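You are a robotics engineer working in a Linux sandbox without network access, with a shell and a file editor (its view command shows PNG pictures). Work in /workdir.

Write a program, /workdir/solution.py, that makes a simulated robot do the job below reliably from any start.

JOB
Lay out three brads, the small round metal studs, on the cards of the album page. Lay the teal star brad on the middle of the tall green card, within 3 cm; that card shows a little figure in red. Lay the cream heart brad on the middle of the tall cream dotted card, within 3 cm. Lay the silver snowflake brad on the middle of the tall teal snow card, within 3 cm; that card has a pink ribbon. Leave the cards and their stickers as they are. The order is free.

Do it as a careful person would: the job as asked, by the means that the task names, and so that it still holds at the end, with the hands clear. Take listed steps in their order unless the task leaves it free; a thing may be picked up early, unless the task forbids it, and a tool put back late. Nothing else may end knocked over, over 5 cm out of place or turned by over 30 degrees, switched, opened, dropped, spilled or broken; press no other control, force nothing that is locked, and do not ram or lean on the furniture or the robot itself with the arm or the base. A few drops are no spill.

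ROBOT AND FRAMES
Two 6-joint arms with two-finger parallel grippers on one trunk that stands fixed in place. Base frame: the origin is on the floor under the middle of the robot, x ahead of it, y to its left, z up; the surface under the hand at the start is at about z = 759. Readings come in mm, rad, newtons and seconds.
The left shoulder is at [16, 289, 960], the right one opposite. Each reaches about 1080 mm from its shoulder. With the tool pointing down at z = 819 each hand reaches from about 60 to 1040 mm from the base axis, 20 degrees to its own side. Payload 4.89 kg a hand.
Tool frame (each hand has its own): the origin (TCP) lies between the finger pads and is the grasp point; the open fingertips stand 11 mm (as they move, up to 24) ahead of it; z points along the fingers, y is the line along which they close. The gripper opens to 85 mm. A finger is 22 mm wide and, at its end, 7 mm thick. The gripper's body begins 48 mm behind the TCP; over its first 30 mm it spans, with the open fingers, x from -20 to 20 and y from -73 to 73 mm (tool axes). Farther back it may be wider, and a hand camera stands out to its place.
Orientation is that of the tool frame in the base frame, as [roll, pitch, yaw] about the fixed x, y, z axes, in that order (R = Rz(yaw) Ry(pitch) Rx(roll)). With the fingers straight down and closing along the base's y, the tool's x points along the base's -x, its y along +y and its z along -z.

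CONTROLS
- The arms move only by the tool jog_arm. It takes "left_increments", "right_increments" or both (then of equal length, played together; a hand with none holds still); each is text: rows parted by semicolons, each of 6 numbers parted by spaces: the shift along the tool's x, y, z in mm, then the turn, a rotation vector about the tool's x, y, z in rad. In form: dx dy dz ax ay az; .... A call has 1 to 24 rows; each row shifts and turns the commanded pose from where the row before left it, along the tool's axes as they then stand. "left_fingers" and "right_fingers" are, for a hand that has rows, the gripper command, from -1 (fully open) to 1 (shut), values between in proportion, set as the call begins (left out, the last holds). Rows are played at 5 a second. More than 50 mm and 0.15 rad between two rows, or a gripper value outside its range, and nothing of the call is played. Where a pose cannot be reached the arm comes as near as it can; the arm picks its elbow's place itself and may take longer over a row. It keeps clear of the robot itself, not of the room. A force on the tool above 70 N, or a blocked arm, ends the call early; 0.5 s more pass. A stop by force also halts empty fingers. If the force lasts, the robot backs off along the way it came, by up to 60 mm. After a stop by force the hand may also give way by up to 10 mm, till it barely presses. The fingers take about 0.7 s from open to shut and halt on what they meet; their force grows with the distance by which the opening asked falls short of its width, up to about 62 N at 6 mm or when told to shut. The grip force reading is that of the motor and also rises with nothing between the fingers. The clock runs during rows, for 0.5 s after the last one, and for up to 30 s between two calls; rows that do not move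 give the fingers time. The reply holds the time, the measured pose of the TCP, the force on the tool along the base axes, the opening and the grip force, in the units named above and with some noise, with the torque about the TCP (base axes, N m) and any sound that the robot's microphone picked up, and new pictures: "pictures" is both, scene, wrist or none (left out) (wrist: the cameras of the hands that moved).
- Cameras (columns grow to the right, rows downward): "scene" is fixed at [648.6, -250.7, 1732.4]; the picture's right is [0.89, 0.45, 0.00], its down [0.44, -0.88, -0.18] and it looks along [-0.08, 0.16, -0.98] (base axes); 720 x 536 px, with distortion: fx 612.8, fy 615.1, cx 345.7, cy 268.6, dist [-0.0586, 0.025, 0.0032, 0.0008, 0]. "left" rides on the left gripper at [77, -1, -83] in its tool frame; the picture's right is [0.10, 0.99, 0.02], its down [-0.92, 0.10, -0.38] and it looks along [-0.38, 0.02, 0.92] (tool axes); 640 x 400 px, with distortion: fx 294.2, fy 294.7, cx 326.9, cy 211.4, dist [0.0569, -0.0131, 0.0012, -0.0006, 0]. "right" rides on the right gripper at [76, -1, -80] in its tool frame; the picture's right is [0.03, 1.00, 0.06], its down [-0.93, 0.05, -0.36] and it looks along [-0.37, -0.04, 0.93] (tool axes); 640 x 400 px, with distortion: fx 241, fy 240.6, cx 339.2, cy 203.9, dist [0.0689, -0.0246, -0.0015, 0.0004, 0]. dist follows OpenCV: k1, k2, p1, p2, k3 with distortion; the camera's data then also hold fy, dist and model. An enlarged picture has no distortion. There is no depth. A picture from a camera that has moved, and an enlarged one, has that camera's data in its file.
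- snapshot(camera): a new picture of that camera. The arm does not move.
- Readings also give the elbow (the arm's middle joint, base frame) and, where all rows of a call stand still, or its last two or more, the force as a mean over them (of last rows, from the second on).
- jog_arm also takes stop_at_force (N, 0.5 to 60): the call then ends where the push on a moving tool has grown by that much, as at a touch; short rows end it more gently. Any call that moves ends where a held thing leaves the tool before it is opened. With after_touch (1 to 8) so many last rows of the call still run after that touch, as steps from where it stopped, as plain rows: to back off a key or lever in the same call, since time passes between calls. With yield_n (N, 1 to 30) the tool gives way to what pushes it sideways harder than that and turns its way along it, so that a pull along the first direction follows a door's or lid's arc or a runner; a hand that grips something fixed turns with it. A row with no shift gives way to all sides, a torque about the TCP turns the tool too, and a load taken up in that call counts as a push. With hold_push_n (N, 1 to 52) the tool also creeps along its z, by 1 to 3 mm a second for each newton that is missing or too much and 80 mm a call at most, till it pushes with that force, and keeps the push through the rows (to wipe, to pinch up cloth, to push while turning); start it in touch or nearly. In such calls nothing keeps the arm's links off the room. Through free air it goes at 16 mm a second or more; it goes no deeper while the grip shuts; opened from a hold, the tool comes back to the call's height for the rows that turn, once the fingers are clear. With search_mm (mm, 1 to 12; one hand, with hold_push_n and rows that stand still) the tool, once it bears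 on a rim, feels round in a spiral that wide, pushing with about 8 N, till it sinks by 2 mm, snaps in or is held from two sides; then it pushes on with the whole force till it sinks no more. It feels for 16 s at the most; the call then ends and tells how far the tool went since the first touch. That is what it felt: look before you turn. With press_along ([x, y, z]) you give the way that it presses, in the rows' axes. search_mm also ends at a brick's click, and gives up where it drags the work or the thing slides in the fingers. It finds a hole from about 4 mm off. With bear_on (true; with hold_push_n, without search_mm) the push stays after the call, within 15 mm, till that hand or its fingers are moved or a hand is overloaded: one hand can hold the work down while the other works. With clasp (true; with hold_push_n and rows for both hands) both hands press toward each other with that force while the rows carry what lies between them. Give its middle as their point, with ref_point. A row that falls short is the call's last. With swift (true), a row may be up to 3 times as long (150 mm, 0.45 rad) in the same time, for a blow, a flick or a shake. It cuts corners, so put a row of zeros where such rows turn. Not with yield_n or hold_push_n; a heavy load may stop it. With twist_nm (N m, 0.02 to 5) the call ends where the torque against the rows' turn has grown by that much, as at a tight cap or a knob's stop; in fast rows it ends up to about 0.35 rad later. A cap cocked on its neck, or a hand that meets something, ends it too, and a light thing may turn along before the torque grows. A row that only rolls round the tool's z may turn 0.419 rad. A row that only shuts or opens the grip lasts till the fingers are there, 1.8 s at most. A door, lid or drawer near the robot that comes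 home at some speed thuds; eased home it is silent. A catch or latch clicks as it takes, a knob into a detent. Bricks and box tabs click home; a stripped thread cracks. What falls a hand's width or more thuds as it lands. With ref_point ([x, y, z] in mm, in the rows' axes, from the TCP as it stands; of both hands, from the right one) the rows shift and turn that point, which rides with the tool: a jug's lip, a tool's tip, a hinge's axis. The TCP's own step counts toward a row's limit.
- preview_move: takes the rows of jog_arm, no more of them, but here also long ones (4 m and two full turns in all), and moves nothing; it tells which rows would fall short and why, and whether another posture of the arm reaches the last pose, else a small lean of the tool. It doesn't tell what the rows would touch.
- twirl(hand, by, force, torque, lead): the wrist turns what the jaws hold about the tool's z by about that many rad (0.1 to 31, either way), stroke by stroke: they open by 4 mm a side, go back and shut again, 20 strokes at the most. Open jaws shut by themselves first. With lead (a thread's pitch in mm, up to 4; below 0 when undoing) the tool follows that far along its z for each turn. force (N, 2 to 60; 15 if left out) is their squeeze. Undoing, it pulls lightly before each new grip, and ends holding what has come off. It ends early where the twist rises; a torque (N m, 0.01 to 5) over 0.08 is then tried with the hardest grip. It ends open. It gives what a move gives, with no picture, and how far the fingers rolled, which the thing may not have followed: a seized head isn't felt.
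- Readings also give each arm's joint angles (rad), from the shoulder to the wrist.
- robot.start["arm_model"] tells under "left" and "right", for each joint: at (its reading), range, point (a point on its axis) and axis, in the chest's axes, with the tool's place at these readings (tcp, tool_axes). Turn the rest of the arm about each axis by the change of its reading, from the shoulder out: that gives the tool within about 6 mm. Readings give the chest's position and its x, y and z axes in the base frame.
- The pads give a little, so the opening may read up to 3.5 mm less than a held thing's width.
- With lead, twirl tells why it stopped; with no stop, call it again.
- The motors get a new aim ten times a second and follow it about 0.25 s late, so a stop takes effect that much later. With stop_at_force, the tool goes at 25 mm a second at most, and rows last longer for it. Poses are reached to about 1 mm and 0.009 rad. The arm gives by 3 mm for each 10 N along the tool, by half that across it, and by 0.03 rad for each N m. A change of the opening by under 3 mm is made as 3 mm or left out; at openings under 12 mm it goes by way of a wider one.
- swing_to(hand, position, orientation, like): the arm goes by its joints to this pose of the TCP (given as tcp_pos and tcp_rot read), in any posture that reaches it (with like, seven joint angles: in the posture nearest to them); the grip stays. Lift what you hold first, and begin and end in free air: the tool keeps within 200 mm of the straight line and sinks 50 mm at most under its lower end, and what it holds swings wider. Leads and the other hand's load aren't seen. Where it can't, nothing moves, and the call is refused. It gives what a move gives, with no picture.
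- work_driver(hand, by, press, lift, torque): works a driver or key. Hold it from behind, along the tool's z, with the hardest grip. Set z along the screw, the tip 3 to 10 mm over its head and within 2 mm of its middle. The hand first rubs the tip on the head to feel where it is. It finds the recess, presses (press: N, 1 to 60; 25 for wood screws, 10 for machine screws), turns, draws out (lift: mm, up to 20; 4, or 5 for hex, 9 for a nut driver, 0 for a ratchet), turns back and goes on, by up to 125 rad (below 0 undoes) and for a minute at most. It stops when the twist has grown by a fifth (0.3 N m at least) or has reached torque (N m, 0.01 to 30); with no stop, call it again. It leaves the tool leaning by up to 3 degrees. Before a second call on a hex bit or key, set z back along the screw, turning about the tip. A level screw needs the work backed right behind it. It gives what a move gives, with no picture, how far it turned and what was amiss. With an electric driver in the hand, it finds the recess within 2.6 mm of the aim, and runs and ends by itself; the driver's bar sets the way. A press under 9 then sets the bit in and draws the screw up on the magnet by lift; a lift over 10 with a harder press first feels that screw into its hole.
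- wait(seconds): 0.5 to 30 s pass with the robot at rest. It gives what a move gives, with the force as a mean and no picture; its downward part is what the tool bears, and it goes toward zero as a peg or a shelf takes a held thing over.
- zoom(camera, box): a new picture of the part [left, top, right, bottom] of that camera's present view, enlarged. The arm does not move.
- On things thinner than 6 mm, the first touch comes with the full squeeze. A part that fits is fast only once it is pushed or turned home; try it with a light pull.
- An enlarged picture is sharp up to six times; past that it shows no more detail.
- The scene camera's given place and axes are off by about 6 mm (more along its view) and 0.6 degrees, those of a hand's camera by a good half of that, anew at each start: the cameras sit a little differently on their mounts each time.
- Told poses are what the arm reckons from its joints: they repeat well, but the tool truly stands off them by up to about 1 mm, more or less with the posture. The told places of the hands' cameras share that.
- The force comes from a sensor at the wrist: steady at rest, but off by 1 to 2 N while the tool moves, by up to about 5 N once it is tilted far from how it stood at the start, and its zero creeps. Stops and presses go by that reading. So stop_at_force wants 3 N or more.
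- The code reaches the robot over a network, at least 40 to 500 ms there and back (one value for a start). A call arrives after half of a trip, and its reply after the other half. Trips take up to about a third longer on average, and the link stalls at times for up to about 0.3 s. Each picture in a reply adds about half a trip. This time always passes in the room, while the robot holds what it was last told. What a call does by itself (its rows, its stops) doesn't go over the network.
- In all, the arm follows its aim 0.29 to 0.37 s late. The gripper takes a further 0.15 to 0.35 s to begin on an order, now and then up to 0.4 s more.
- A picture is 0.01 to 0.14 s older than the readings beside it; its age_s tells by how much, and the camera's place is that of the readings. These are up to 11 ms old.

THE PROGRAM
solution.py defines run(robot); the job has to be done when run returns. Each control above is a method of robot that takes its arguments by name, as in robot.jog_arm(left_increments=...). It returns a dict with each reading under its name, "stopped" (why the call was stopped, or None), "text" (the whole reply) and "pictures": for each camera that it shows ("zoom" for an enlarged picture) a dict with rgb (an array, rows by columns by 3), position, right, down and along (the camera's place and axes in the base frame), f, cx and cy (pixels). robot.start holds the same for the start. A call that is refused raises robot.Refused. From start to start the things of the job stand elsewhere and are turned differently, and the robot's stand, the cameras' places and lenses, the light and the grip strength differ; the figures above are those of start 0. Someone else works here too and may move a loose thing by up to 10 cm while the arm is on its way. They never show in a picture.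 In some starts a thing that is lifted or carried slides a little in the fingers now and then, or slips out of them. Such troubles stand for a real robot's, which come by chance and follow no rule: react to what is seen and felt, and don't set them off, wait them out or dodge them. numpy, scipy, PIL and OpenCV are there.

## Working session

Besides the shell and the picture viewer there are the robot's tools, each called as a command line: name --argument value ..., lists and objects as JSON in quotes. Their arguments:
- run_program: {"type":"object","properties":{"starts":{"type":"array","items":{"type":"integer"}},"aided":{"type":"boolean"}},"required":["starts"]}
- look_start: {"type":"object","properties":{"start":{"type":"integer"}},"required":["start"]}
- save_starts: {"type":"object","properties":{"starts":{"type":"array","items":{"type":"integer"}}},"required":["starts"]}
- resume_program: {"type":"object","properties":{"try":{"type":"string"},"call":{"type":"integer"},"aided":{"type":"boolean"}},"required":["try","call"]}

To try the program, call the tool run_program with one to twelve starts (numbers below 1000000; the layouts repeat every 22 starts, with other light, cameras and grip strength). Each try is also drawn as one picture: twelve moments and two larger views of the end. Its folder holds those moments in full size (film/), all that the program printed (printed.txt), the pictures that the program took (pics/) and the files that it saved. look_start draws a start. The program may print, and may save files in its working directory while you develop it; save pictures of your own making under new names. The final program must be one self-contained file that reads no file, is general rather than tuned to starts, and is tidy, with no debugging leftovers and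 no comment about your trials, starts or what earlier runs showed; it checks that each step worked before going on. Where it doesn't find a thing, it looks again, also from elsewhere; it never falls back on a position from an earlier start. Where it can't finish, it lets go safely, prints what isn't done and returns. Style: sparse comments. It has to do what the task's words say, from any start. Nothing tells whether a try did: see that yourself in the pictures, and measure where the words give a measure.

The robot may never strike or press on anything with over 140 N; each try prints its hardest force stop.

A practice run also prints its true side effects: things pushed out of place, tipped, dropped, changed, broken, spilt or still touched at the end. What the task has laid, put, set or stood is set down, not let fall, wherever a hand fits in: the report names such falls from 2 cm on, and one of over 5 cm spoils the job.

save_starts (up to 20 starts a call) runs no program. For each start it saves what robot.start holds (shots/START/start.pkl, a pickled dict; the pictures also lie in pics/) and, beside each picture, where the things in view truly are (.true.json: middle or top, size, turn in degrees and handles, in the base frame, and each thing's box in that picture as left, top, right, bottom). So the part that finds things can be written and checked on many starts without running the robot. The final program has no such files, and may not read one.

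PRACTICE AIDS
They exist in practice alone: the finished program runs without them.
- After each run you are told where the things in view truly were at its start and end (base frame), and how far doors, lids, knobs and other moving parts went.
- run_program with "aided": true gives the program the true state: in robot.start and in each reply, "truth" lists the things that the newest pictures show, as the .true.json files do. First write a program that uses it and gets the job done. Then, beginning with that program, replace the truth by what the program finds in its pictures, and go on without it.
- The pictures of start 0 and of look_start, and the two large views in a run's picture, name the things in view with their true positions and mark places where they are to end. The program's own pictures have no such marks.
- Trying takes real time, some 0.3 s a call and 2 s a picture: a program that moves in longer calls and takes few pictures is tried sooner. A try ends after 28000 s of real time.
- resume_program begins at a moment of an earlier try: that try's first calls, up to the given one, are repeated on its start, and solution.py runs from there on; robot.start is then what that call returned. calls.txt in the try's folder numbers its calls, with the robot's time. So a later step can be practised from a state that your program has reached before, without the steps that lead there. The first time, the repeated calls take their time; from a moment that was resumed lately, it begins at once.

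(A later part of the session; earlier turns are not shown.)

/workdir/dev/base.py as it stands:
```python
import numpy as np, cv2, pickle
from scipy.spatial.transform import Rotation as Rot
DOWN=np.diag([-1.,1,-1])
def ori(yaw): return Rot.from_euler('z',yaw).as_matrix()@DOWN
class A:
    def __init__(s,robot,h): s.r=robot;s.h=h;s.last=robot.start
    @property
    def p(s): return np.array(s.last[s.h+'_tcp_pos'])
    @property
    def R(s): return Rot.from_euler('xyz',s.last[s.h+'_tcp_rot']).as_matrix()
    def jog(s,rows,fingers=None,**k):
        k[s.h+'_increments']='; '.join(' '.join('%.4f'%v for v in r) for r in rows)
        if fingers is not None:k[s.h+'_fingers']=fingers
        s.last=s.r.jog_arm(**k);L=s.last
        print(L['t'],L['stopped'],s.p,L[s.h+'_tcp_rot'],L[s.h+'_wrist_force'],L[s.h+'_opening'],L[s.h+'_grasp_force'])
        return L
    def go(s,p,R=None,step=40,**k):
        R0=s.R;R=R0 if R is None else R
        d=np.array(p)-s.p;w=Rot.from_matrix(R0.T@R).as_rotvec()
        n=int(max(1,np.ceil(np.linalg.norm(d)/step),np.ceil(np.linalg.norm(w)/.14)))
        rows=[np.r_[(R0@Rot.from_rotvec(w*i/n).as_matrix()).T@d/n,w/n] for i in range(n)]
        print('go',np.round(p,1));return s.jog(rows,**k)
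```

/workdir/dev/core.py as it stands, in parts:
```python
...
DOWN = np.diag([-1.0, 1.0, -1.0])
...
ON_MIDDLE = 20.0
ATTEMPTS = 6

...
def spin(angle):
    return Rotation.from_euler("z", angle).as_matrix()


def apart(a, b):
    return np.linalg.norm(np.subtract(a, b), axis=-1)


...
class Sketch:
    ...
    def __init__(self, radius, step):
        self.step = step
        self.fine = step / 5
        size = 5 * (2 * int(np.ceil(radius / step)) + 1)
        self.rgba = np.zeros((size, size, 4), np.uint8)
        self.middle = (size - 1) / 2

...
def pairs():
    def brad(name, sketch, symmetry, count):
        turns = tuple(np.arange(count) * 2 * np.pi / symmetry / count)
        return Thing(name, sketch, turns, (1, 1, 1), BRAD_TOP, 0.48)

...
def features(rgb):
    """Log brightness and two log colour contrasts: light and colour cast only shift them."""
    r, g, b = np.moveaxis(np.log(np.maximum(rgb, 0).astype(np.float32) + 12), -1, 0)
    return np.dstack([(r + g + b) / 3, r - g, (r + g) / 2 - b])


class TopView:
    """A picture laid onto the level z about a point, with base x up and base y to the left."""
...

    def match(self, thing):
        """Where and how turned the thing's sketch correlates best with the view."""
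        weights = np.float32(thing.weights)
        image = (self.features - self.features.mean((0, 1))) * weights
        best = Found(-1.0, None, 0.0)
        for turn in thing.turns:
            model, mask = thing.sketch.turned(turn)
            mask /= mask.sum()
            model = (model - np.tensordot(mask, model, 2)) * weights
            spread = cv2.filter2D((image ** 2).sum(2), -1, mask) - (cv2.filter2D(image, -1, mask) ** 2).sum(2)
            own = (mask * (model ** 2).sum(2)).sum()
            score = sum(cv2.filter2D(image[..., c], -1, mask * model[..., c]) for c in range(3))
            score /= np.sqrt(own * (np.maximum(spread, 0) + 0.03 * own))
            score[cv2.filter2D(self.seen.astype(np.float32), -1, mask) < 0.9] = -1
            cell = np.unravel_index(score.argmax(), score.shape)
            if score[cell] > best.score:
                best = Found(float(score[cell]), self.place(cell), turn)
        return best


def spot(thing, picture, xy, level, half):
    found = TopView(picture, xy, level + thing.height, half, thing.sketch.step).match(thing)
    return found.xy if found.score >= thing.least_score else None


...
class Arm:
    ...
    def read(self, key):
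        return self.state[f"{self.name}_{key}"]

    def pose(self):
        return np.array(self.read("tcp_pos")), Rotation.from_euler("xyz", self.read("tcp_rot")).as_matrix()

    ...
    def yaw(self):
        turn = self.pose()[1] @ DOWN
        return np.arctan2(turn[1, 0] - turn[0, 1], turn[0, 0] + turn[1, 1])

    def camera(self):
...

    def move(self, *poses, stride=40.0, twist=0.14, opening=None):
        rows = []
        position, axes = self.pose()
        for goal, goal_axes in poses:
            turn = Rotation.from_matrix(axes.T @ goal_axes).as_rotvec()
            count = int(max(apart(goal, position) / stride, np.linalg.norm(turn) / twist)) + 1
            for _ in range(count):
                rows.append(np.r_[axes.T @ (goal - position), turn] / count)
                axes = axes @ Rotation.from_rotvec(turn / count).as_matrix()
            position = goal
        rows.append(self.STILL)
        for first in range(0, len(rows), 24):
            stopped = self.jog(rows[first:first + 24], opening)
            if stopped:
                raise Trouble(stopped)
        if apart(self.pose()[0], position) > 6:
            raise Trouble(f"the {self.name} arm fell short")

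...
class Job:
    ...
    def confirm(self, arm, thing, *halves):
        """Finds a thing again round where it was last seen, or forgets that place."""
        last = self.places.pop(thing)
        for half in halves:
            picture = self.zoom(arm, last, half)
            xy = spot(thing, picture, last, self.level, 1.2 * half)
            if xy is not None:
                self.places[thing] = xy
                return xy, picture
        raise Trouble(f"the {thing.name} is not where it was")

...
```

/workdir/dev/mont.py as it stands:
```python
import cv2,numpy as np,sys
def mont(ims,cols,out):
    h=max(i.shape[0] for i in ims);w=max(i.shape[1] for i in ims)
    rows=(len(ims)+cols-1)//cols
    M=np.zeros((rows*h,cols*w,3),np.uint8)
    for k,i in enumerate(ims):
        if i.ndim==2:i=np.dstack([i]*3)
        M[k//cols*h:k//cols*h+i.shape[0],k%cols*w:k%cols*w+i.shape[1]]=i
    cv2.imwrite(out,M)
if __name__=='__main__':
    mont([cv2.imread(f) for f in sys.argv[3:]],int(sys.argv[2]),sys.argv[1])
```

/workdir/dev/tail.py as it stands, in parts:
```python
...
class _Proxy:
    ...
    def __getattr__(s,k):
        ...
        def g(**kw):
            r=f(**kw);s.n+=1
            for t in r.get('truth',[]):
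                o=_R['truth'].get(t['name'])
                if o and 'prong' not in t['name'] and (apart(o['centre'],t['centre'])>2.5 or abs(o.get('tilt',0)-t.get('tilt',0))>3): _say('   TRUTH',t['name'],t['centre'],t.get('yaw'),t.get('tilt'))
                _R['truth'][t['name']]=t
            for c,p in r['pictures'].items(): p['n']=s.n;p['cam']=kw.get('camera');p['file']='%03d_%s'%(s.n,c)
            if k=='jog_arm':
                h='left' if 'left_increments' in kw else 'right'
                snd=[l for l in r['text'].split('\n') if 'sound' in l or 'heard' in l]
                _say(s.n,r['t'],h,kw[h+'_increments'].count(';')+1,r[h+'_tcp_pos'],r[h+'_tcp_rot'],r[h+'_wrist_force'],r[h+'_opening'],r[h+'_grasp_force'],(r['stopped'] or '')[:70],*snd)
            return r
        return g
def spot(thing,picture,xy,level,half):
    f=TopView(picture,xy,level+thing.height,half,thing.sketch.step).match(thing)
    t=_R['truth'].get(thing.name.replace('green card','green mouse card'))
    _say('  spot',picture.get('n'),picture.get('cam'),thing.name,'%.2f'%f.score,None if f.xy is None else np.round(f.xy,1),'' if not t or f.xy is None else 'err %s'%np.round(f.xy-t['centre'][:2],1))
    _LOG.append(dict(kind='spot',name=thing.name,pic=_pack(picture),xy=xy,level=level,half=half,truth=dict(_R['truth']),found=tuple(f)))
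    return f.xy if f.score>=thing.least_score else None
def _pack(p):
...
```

```bash
cd /workdir; sed -n 14,22p runs/006_start4/calls.txt | cut -c1-300; grep -v '^[0-9]* .* 20 ' runs/006_start5/log.txt | tail -32 | cut -c1-150; echo; grep -n 'teal snow\|prong\|relief' runs/006_start2/log.txt | head -20
cat dev/base.py > solution.py; cat >> solution.py <<'E'
def run(robot):
    print(robot.start['text'][-900:])
    for r in ('0 0 0 0 0 -1','0 0 0 0 0 1','0 100 0 0 0 0','100 0 0 0 0 0'):
        print(robot.preview_move(left_increments=r)['text'])
    raise SystemExit(1)
E
```

```text
14 34.3 s jog_arm
15 34.6 s zoom
16 39.2 s jog_arm
17 39.6 s zoom
18 41.4 s jog_arm
19 43.6 s jog_arm
20 45.8 s jog_arm
21 47.8 s jog_arm
22 49.0 s jog_arm
20 38.3 left 6 [588.9, -79.9, 955.5] [3.14, -0.004, -1.817] [-0.3, -0.4, -0.1] 31.7 0.0 
21 41.9 left 14 [319.8, 319.9, 1035.9] [3.138, -0.002, 3.14] [-0.2, 0.3, 0.2] 31.7 0.0 
  spot 22 scene teal star brad 0.70 [ 533.6 -157.6] err [ 5.6 -0.6]
  spot 22 scene cream heart brad 0.35 [643.2   2.8] err [109.2 253.8]
  spot 23 scene cream heart brad 0.83 [ 540.4 -251. ] err [6.4 0. ]
24 51.2 left 14 [566.4, -126.1, 1129.1] [-3.138, 0.202, -3.14] [-1.3, 0.6, 1.0] 85.0 0.0 
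26 52.5 left 2 [566.2, -92.5, 1128.0] [-3.138, 0.202, -3.141] [-0.8, -0.6, 0.5] 85.0 0.1 
28 54.1 left 2 [566.0, -57.1, 1127.4] [3.136, 0.202, 3.14] [-0.9, 0.1, 1.0] 85.0 0.0 
  relief 767.8 3108 132.1856168212741
  spot 30 left cream dotted card 0.77 [858.   0.] err [-2. -8.]
31 58.3 left 13 [539.7, -250.6, 956.3] [-3.135, 0.002, 1.569] [-0.7, -0.1, 0.2] 32.0 0.1 
  spot 32 left cream heart brad 0.85 [ 527.2 -251.4] err [-6.8 -0.4]
33 63.3 left 24 [538.6, -251.8, 956.6] [-3.134, 0.002, -0.71] [-0.5, 0.2, 0.4] 32.0 0.2 
  spot 34 left cream heart brad 0.84 [ 536.4 -247. ] err [2.4 4. ]
  prong [ 531.8 -249.2] 39 ERR [-2.2  1.8] 0
36 66.1 left 19 [536.3, -250.6, 956.5] [-3.134, 0.003, -0.709] [-0.9, -0.3, 0.8] 32.0 0.1 
37 67.9 left 19 [535.5, -250.3, 957.5] [-3.122, 0.0, -0.716] [-0.6, -0.7, 0.3] 85.3 0.1 
38 68.9 left 19 [535.5, -250.3, 957.5] [-3.122, 0.0, -0.716] [-0.6, -0.7, 0.3] 85.3 0.1 
39 69.9 left 19 [533.7, -249.3, 958.2] [-3.122, 0.0, -0.716] [-0.2, -0.2, 0.0] 85.3 0.1 
40 70.9 left 19 [532.7, -249.4, 958.6] [-3.115, 0.005, -0.716] [-0.6, 0.5, 0.3] 85.3 0.0 
41 71.9 left 19 [532.6, -249.4, 959.6] [-3.115, 0.005, -0.716] [-0.2, 0.2, 0.1] 85.3 0.0 
42 72.9 left 19 [530.6, -247.0, 959.9] [-3.11, -0.002, -0.716] [-0.4, -0.1, 0.7] 85.3 0.1 
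43 73.9 left 19 [530.5, -247.0, 960.8] [-3.11, -0.002, -0.716] [-0.2, -0.1, 0.4] 85.3 0.1 
44 74.9 left 19 [529.8, -246.9, 961.1] [-3.103, 0.004, -0.725] [-0.3, -0.1, 0.4] 85.3 0.0 
45 75.9 left 19 [528.0, -245.8, 961.3] [-3.103, 0.004, -0.725] [0.0, 0.2, 0.0] 85.3 0.0 
46 76.9 left 19 [528.2, -245.8, 962.0] [-3.103, 0.004, -0.725] [-0.1, 0.1, 0.0] 85.3 0.1 
47 77.9 left 19 [527.2, -245.7, 962.2] [-3.094, 0.004, -0.724] [-0.7, -0.2, 0.2] 85.3 0.2 
48 78.9 left 19 [525.1, -244.4, 963.2] [-3.096, 0.003, -0.724] [-0.5, -0.1, 0.6] 85.3 0.0 
49 79.9 left 19 [525.1, -244.4, 963.2] [-3.096, 0.003, -0.724] [-0.7, -0.1, 0.6] 85.3 0.0 
50 80.9 left 19 [524.6, -244.5, 964.0] [-3.089, 0.009, -0.733] [-0.5, -0.3, 0.3] 85.3 0.1 
51 81.9 left 19 [522.7, -242.3, 963.9] [-3.084, 0.002, -0.733] [-0.5, -0.5, 0.8] 85.3 0.0 
52 82.9 left 19 [521.0, -240.3, 964.5] [-3.084, 0.002, -0.733] [-0.5, -0.1, 0.2] 85.3 0.1 

5:  spot 3 scene teal snow card 0.91 [872. -72.] err [9. 0.]
8:  spot 4 scene teal snow card 0.78 [872. -74.] err [ 9. -2.]
15:  relief 776.3 3589 129.5814188414194
21:  prong [572.  -54.8] 12 ERR [0.  0.2] 1
46:  relief 775.7 3028 128.32544536736177
52:  prong [529.4  -7.4] 57 ERR [ 0.4 -0.4] 1
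79:  relief 775.1 2954 124.44928136969851
80:  spot 67 right teal snow card 0.67 [856. -68.] err [-7.  4.]
81:  spot 68 right teal snow card 0.67 [856. -68.] err [-7.  4.]
83:  spot 70 scene teal snow card 0.83 [866. -70.] err [3. 2.]
87:  relief 772.8 2365 127.11705744100702
88:  spot 77 right teal snow card 0.68 [858. -68.] err [-5.  4.]
89:  spot 78 right teal snow card 0.67 [858. -68.] err [-5.  4.]
91:  spot 80 scene teal snow card 0.82 [866. -70.] err [3. 2.]
95:  relief 771.7 2938 126.33725916804242
96:  spot 87 right teal snow card 0.68 [860. -70.] err [-3.  2.]
97:  spot 88 right teal snow card 0.68 [860. -70.] err [-3.  2.]
99:  spot 90 scene teal snow card 0.82 [868. -70.] err [5. 2.]
103:  relief 772.2 3086 128.05595651615195
104:  spot 97 right teal snow card 0.68 [858. -70.] err [-5.  2.]
```

resume_program --try "006_start4" --call 16

```text
start 4: the program crashed; ended at 41 s after 4 calls; force stops 0; side effects: none; picture: runs/007_start4/film.png
truly, at the start (base frame, mm): teal star brad middle [601.0, -85.0, 775.0], turned -74.0 degrees; green mouse card middle [759.0, 155.0, 772.0], turned -86.0 degrees; cream heart brad middle [623.0, -128.0, 775.0], turned -15.0 degrees; cream dotted card middle [914.0, 173.0, 772.0], turned -86.0 degrees; silver snowflake brad middle [633.0, 6.0, 775.0], turned -98.0 degrees; teal snow card middle [936.0, -34.0, 772.0], turned -86.0 degrees; white paint cap middle [656.0, -293.0, 852.0], turned -118.0 degrees; green paint bottle middle [656.0, -293.0, 812.0], turned -118.0 degrees; dark grey cap middle [840.0, -198.0, 854.0], turned -86.0 degrees; circle punch lever middle [703.0, -380.0, 830.0], turned to -15.0 degrees (shut -15.0, open 1.0); small frosted pot middle [742.0, 317.0,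 785.0], turned -86.0 degrees; zigzag border cutout middle [757.0, -171.0, 772.0], turned -86.0 degrees; circle punch ram middle [703.0, -381.0, 807.0], slid to -13.6 (shut -14.0, open 2.0); inner red case latch middle [587.0, 460.0, 795.0], turned to -0.0 degrees (shut 0.0, open 80.0); frosted snowflake middle [718.0, -129.0, 772.0], turned -86.0 degrees; tiny holly cutout middle [746.0, 373.0, 770.0], turned -86.0 degrees
truly, at the end (base frame, mm): teal star brad middle [601.0, -85.0, 775.0], turned -74.0 degrees; green mouse card middle [759.0, 155.0, 772.0], turned -86.0 degrees; cream heart brad middle [623.0, -128.0, 775.0], turned -15.0 degrees; cream dotted card middle [914.0, 173.0, 772.0], turned -86.0 degrees; silver snowflake brad middle [633.0, 6.0, 775.0], turned -98.0 degrees; teal snow card middle [936.0, -34.0, 772.0], turned -86.0 degrees; red tip cap middle [786.0, -30.0, 895.0], turned -86.0 degrees; frosted snowflake middle [718.0, -129.0, 772.0], turned -86.0 degrees; white glue bottle middle [786.0, -30.0, 836.0], turned -86.0 degrees; yellow square cutout middle [743.0, -115.0, 772.0], turned -86.0 degrees; white paint cap middle [656.0, -293.0, 852.0], turned -118.0 degrees; zigzag border cutout middle [757.0, -171.0, 772.0], turned -86.0 degrees; white list card middle [778.0, -44.0, 772.0], turned -86.0 degrees; green paint bottle middle [656.0, -293.0, 812.0], turned -118.0 degrees; large backing scrap middle [779.0, -144.0, 772.0], turned -86.0 degrees; blue bell cutout middle [785.0, -147.0, 772.0], turned -86.0 degrees
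truly, parts that move: circle punch lever turns from -15 (shut) to 1 (open) degrees: -15 at the start, -15 to -15 on the way, -15 at the end; circle punch ram slides from -14 (shut) to 2 (open) mm: -13.6 at the start, -13.6 to -13.6 on the way, -13.6 at the end; inner red case latch turns from 0 (shut) to 80 (open) degrees: -0 at the start, -0 to -0 on the way, -0 at the end
9.2
left_tcp_pos: [606.8, -89.0, 965.6]
left_tcp_rot: [-3.138, 0.004, -0.491]
left_wrist_force: [0.3, 0.6, 0.2]
left_ft_torque: [-0.08, 0.06, 0.01]
left_opening: 32.0
left_grasp_force: 0.0
left_joint angles: [0.571, 0.642, 0.0, 1.164, 1.803, 1.574, -3.063]
left_elbow: [271.1, 276.9, 1300.0]
left hand out of reach, approached as far as the arm can: row 16 (row 16: joint 6 at its end (1 is at the shoulder); short by 1.0 mm and 0.122 rad)
right_tcp_pos: [319.9, -319.8, 1027.3]
right_tcp_rot: [3.142, -0.002, -3.14]
right_wrist_force: [-0.2, 0.0, 0.0]
right_ft_torque: [0.01, -0.02, 0.0]
right_opening: 85.2
right_grasp_force: 0.1
right_joint angles: [-0.134, -0.616, 0.0, 2.283, 1.665, 1.571, -0.136]
right_elbow: [-183.1, -379.8, 1306.8]
left joints allow a turn about the tool's z of: [0.0, -6.109]
chest position: [0.0, 0.0, 959.9]
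chest axes: [[1.0, 0.0, 0.0], [0.0, 1.0, 0.0], [0.0, 0.0, 1.0]]
every row is in reach
left hand would fall short: row 1 (row 1: joint 6 at its end (1 is at the shoulder); short by 1.0 mm and 0.995 rad; another posture of the arm reaches the last pose)
every row is in reach
every row is in reach
```

```bash
cd /workdir; sed -n 16,75p runs/006_start2/log.txt | cut -c1-130; ls runs/006_start2/pics/*.png | sed -n 4,32p | xargs python3 dev/mont.py dev/m1.png 6; python3 -c "
import cv2;i=cv2.imread('dev/m1.png');cv2.imwrite('dev/m1.png',cv2.resize(i,None,fx=.46,fy=.46,interpolation=cv2.INTER_AREA))"
```

```text
  spot 12 left green card 0.89 [718. 144.] err [0. 2.]
13 23.9 left 13 [576.1, -59.3, 964.4] [3.142, -0.007, 1.573] [0.0, 0.2, 0.4] 32.5 0.0 
  spot 14 left teal star brad 0.75 [574.4 -54. ] err [2.4 1. ]
15 29.7 left 24 [575.9, -58.9, 964.6] [3.142, -0.003, -1.572] [-0.1, 0.0, -0.3] 32.5 0.1 
  spot 16 left teal star brad 0.72 [569.6 -55.6] err [-2.4 -0.6]
  prong [572.  -54.8] 12 ERR [0.  0.2] 1
17 33.6 left 14 [572.0, -55.6, 818.2] [-3.14, -0.003, -2.52] [0.2, 0.4, -0.6] 32.5 0.1 
  spot 18 left teal star brad 0.51 [568.4 -54.4] err [-3.6  0.6]
19 37.1 left 16 [572.1, -55.8, 794.8] [-3.14, -0.003, -2.52] [-0.2, 0.1, 0.1] 32.5 0.0 stopped in row 14 (left hand): the force on
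20 38.2 left 4 [572.1, -55.9, 794.7] [-3.14, -0.003, -2.52] [-0.2, -0.2, 0.3] 32.5 0.1 stopped in row 3 (left hand): the force on 
21 39.1 left 1 [571.7, -55.9, 795.7] [-3.14, -0.003, -2.52] [0.2, 0.2, -0.2] 32.5 0.0 
22 41.1 left 4 [571.7, -56.0, 795.7] [-3.138, -0.003, -2.52] [0.2, 0.2, -0.4] 17.7 80.3 
   TRUTH teal star brad [573.0, -54.0, 804.0] -170.0 0
23 42.8 left 5 [572.3, -54.3, 826.0] [3.136, -0.003, -2.529] [0.0, 0.1, -1.0] 17.7 80.9 
   TRUTH teal star brad [719.0, 144.0, 805.0] 156.0 1
24 46.0 left 13 [718.3, 144.2, 826.7] [-3.14, 0.009, -3.14] [0.0, 0.4, -0.2] 17.7 80.6 
   TRUTH teal star brad [719.0, 144.0, 796.0] 156.0 0
25 47.1 left 2 [718.4, 143.9, 818.2] [3.141, -0.004, -3.14] [-0.4, 0.6, 0.0] 17.7 81.2 
   TRUTH teal star brad [719.0, 144.0, 775.0] 156.0 0
26 50.1 left 19 [718.0, 143.9, 796.4] [3.141, -0.004, -3.14] [0.0, 0.4, 0.2] 17.7 80.2 stopped in row 13 (left hand): the force on
27 51.2 left 8 [718.0, 143.9, 796.4] [3.141, -0.004, -3.14] [-0.1, 0.4, 0.6] 17.7 80.3 stopped in row 3 (left hand): the force on 
28 52.1 left 1 [718.1, 143.8, 797.6] [3.141, -0.004, -3.14] [-0.4, 0.4, -0.3] 17.7 81.1 
29 53.9 left 4 [718.1, 143.8, 797.7] [3.141, -0.004, -3.14] [-0.3, 0.4, -0.2] 30.1 0.0 
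30 55.7 left 6 [717.8, 143.9, 994.1] [3.141, -0.004, -3.14] [0.8, 0.3, 0.0] 30.1 0.1 
   TRUTH white backing sliver [746.0, 256.0, 771.0] -95.0 0
  spot 31 left green card 0.88 [718. 146.] err [0. 4.]
  spot 32 left teal star brad 0.75 [718.4 146. ] err [-0.6  2. ]
33 58.7 left 8 [579.2, -0.8, 1136.2] [3.142, 0.202, -3.141] [-0.4, 0.4, 0.3] 85.2 0.0 
35 59.8 left 2 [580.0, 33.7, 1135.6] [-3.14, 0.2, -3.141] [0.3, -0.5, -0.5] 85.2 0.0 
37 61.0 left 2 [580.0, 69.2, 1136.9] [-3.14, 0.202, -3.141] [0.1, -0.1, -0.2] 85.2 0.0 
  relief 775.7 3028 128.32544536736177
  spot 39 left cream dotted card 0.82 [874. 138.] err [0. 2.]
40 64.9 left 13 [531.8, -12.0, 963.9] [3.14, 0.0, -1.576] [0.7, 0.3, -0.3] 32.5 0.0 
  spot 41 left cream heart brad 0.85 [527.2  -8.4] err [-1.8 -1.4]
42 70.9 left 24 [531.8, -11.9, 964.2] [3.136, -0.001, 1.573] [0.2, 0.2, -0.8] 32.5 0.0 
  spot 43 left cream heart brad 0.84 [531.6  -6.4] err [2.6 0.6]
  prong [529.4  -7.4] 57 ERR [ 0.4 -0.4] 1
44 76.3 left 20 [528.2, -8.0, 817.1] [3.141, 0.0, -2.878] [-0.2, 0.4, -0.5] 32.5 0.1 
  spot 45 left cream heart brad 0.69 [526.  -6.] err [-3.  1.]
46 79.9 left 16 [528.3, -7.6, 794.6] [3.141, 0.0, -2.878] [0.5, 1.1, 0.2] 32.5 0.0 stopped in row 13 (left hand): the force on the
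47 81.0 left 5 [528.3, -7.6, 794.6] [3.141, 0.0, -2.878] [0.9, 0.8, 0.1] 32.5 0.0 stopped in row 3 (left hand): the force on the t
48 81.8 left 1 [528.2, -7.5, 795.7] [3.141, 0.0, -2.878] [0.3, 0.5, -0.5] 32.5 0.1 
49 83.9 left 4 [528.3, -7.6, 795.8] [3.141, 0.0, -2.878] [0.2, 0.4, -0.3] 15.5 81.3 
   TRUTH cream heart brad [530.0, -8.0, 805.0] -124.0 0
50 85.5 left 5 [529.5, -7.7, 826.1] [3.141, 0.0, -2.878] [0.0, 0.5, -0.4] 15.5 80.5 
   TRUTH cream heart brad [875.0, 139.0, 804.0] -139.0 0
51 90.0 left 19 [873.8, 139.1, 825.3] [3.138, 0.002, 3.142] [0.0, -0.3, -0.7] 15.5 81.2 
   TRUTH cream heart brad [875.0, 138.0, 796.0] -139.0 0
52 91.0 left 2 [874.5, 138.0, 817.1] [-3.14, -0.005, -3.142] [0.2, 0.3, -0.2] 15.5 80.8 
   TRUTH cream heart brad [875.0, 139.0, 775.0] -139.0 0
53 94.2 left 19 [874.1, 138.9, 796.5] [-3.14, -0.005, -3.142] [-0.1, 0.1, 0.9] 15.5 80.7 stopped in row 13 (left hand): the force 
54 95.3 left 8 [874.1, 138.9, 796.5] [-3.14, -0.005, -3.142] [-0.4, 0.1, 1.1] 15.5 80.5 stopped in row 3 (left hand): the force on
55 96.2 left 1 [874.0, 138.7, 797.5] [-3.14, -0.005, -3.142] [0.1, 0.4, -0.2] 15.5 80.9 
56 98.0 left 4 [874.0, 138.7, 797.5] [-3.14, -0.005, -3.142] [0.2, 0.2, -0.2] 30.1 0.3 
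57 99.9 left 6 [873.6, 139.0, 994.0] [-3.138, 0.008, -3.142] [0.1, 0.4, -0.3] 30.1 0.1 
   TRUTH white backing sliver [831.0, 240.0, 771.0] -95.0 0
   TRUTH white backing sliver [906.0, 249.0, 771.0] -95.0 0
  spot 58 left cream dotted card 0.68 [874. 138.] err [0. 2.]
  spot 59 left cream heart brad 0.88 [874.4 140.8] err [-0.6  1.8]
60 104.7 left 16 [319.9, 320.5, 1042.1] [3.141, 0.004, -3.141] [0.5, 0.3, -0.6] 30.1 0.0 
```

View /workdir/dev/m1.png

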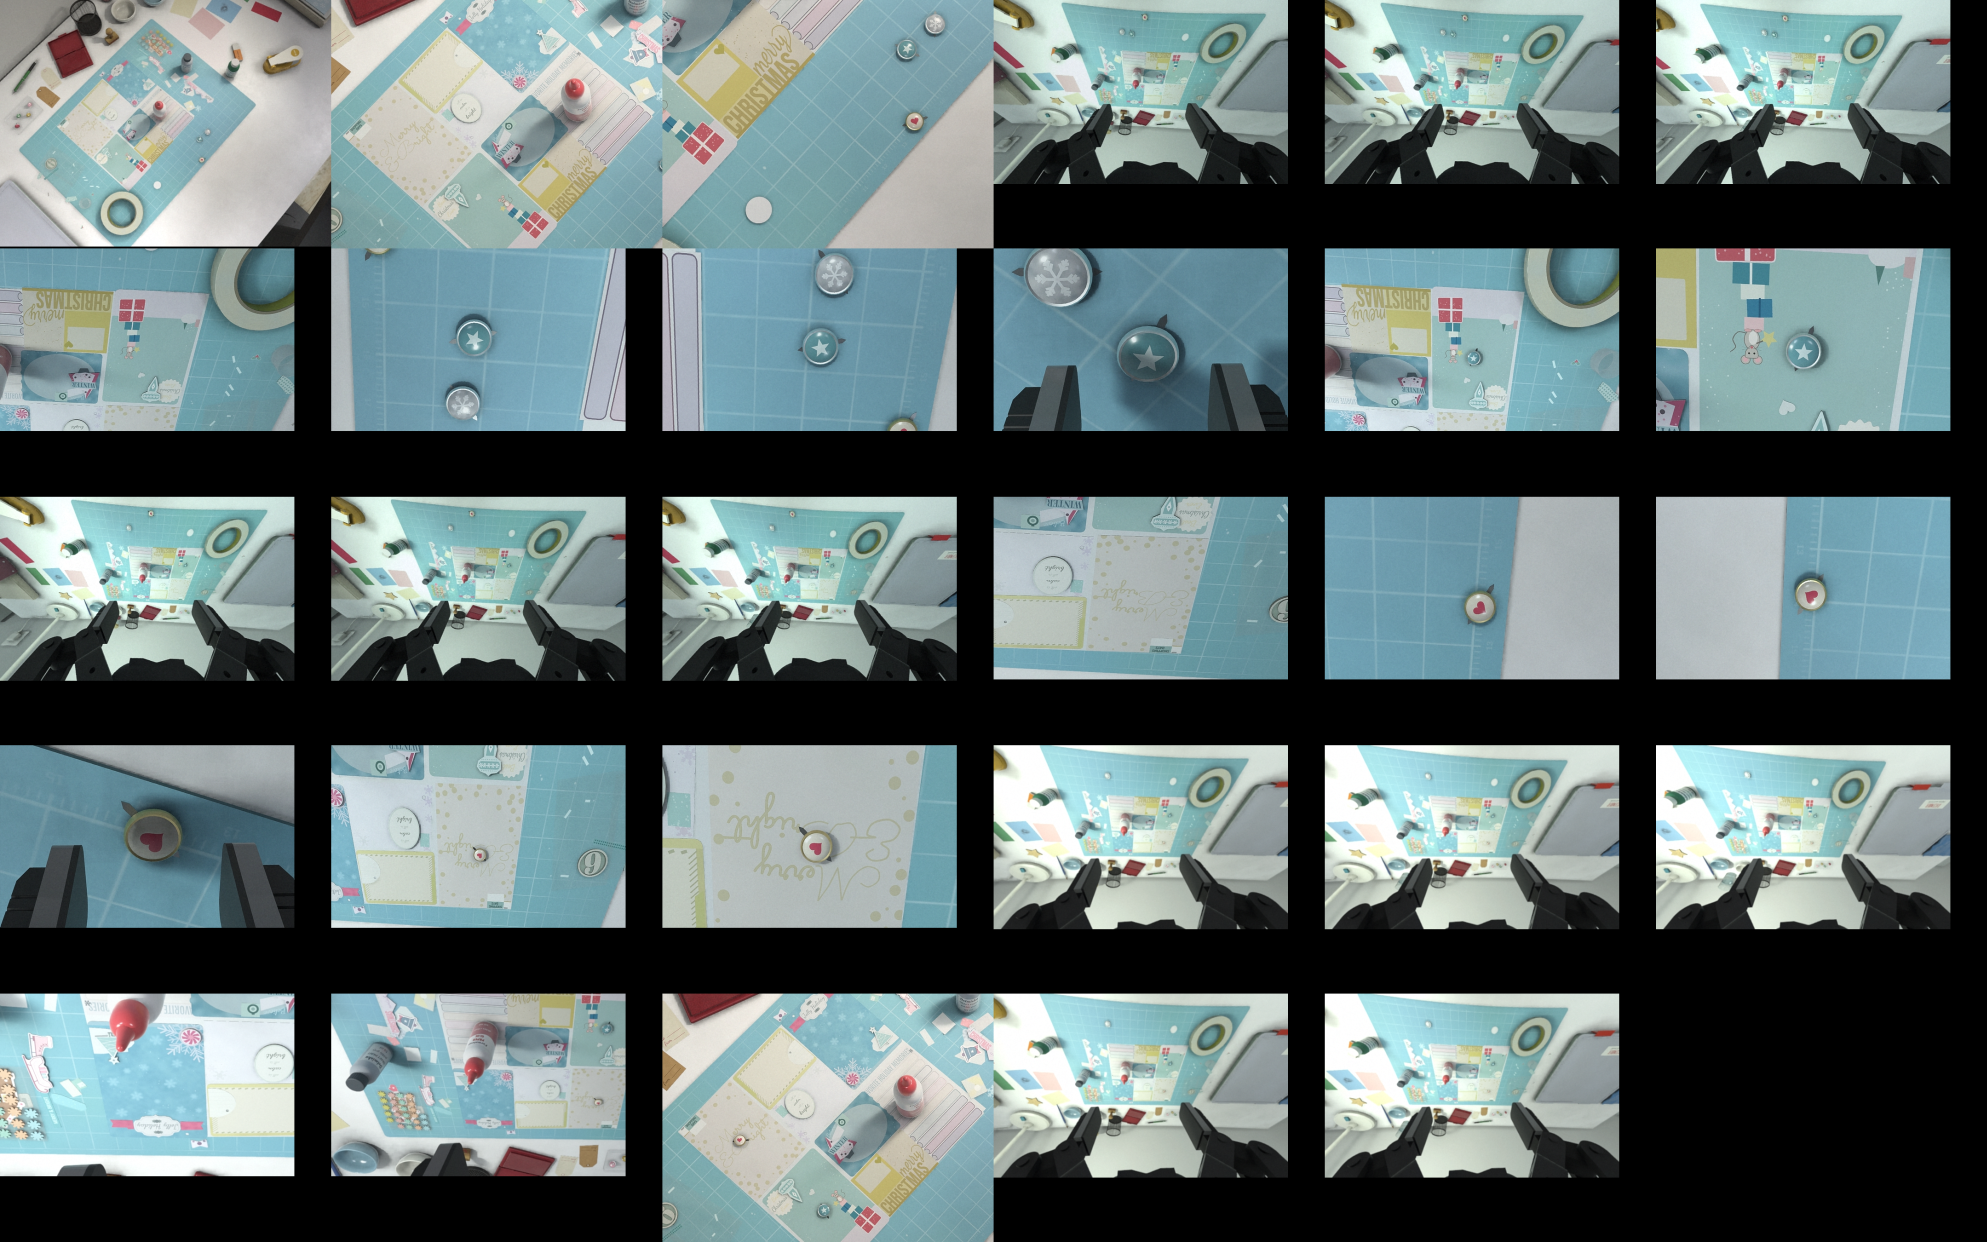

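```bash
cd /workdir; cat > dev/ed.py <<'E'
def edit(path,*pairs):
    s=open(path).read()
    for a,b in pairs:
        assert s.count(a)==1,(s.count(a),a)
        s=s.replace(a,b)
    open(path,'w').write(s)
E
python3 - <<'E'
import sys;sys.path.insert(0,'dev')
from ed import edit
edit('dev/core.py',
('''def apart(a, b):''','''def yaw_of(axes):
    turn = axes @ DOWN
    return np.arctan2(turn[1, 0] - turn[0, 1], turn[0, 0] + turn[1, 1])


def apart(a, b):'''),
('''        turn = self.pose()[1] @ DOWN
        return np.arctan2(turn[1, 0] - turn[0, 1], turn[0, 0] + turn[1, 1])
''','''        return yaw_of(self.pose()[1])
'''),
('''        rows = []
        position, axes = self.pose()
        for goal, goal_axes in poses:
            turn = Rotation.from_matrix(axes.T @ goal_axes).as_rotvec()
            count = int(max(apart(goal, position) / stride, np.linalg.norm(turn) / twist)) + 1
            for _ in range(count):
                rows.append(np.r_[axes.T @ (goal - position), turn] / count)
                axes = axes @ Rotation.from_rotvec(turn / count).as_matrix()
            position = goal
''','''        """Goes straight from pose to pose. The yaw never wraps round, as the wrist cannot."""
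        rows = []
        position, axes = self.pose()
        for goal, goal_axes in poses:
            ends = [np.r_[Rotation.from_matrix(a @ DOWN @ spin(-yaw_of(a))).as_rotvec()[:2], yaw_of(a)]
                    for a in (axes, goal_axes)]
            count = int(max(apart(goal, position) / stride, apart(*ends) / 0.13)) + 1
            for *lean, yaw in np.linspace(*ends, count + 1)[1:]:
                after = Rotation.from_rotvec([*lean, 0]).as_matrix() @ spin(yaw) @ DOWN
                turn = Rotation.from_matrix(axes.T @ after).as_rotvec()
                rows.append(np.r_[axes.T @ (goal - position) / count, turn])
                axes = after
            position = goal
'''),
('stride=40.0, twist=0.14, ','stride=40.0, '),
('''    def match(self, thing):''','''    def blank(self, points):
        """Smears the surroundings over what these points in the room hide."""
        scale = (self.eye[2] - self.z) / (self.eye[2] - points[:, 2:])
        clear = np.ones(self.seen.shape, np.float32)
        for row, column in (self.corner - self.eye[:2] - scale * (points[:, :2] - self.eye[:2])) / self.step:
            cv2.circle(clear, (int(column), int(row)), int(14 / self.step), 0, -1)
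        blurred = cv2.GaussianBlur(np.dstack([self.features * clear[..., None], clear]), (0, 0), 20 / self.step)
        self.features[clear == 0] = (blurred[..., :3] / np.maximum(blurred[..., 3:], 1e-9))[clear == 0]

    def match(self, thing):'''),
('''        self.step = step
        count =''','''        self.step, self.z, self.eye = step, z, np.asarray(picture["position"])
        count ='''),
('''def spot(thing, picture, xy, level, half):
    found = TopView(picture, xy, level + thing.height, half, thing.sketch.step).match(thing)
''','''def spot(thing, picture, xy, level, half, in_the_way=None):
    view = TopView(picture, xy, level + thing.height, half, thing.sketch.step)
    if in_the_way is not None:
        view.blank(in_the_way)
    found = view.match(thing)
'''),
('''        last = self.places.pop(thing)
''','''        last = self.places.pop(thing)
        brads = [np.r_[self.places[brad], self.level] for brad, _ in self.pairs if brad in self.places]
        in_the_way = None if thing.height else np.vstack([self.obstacles.tree.data, *brads])
'''),
('self.level, 1.2 * half)','self.level, 1.2 * half, in_the_way)'),
('ATTEMPTS = 6','ATTEMPTS = 3'),
('BRAD_TOP, 0.48','BRAD_TOP, 0.43'),
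)
edit('dev/tail.py',
('''def spot(thing,picture,xy,level,half):
    f=TopView(picture,xy,level+thing.height,half,thing.sketch.step).match(thing)
''','''_spot=spot;_match=TopView.match
def _m(s,*a,**k):
    _R['f']=_match(s,*a,**k);return _R['f']
TopView.match=_m
def spot(thing,picture,xy,level,half,in_the_way=None):
    res=_spot(thing,picture,xy,level,half,in_the_way);f=_R['f']
'''),('return f.xy if f.score>=thing.least_score else None','return res'),("half=half,","half=half,way=in_the_way,"),
("'prong' not in t['name']","not any(w in t['name'] for w in ('prong','sliver','holly','snowflake sticker'))"))
E
cat dev/core.py dev/tail.py > solution.py
```

```text
(no output)
```

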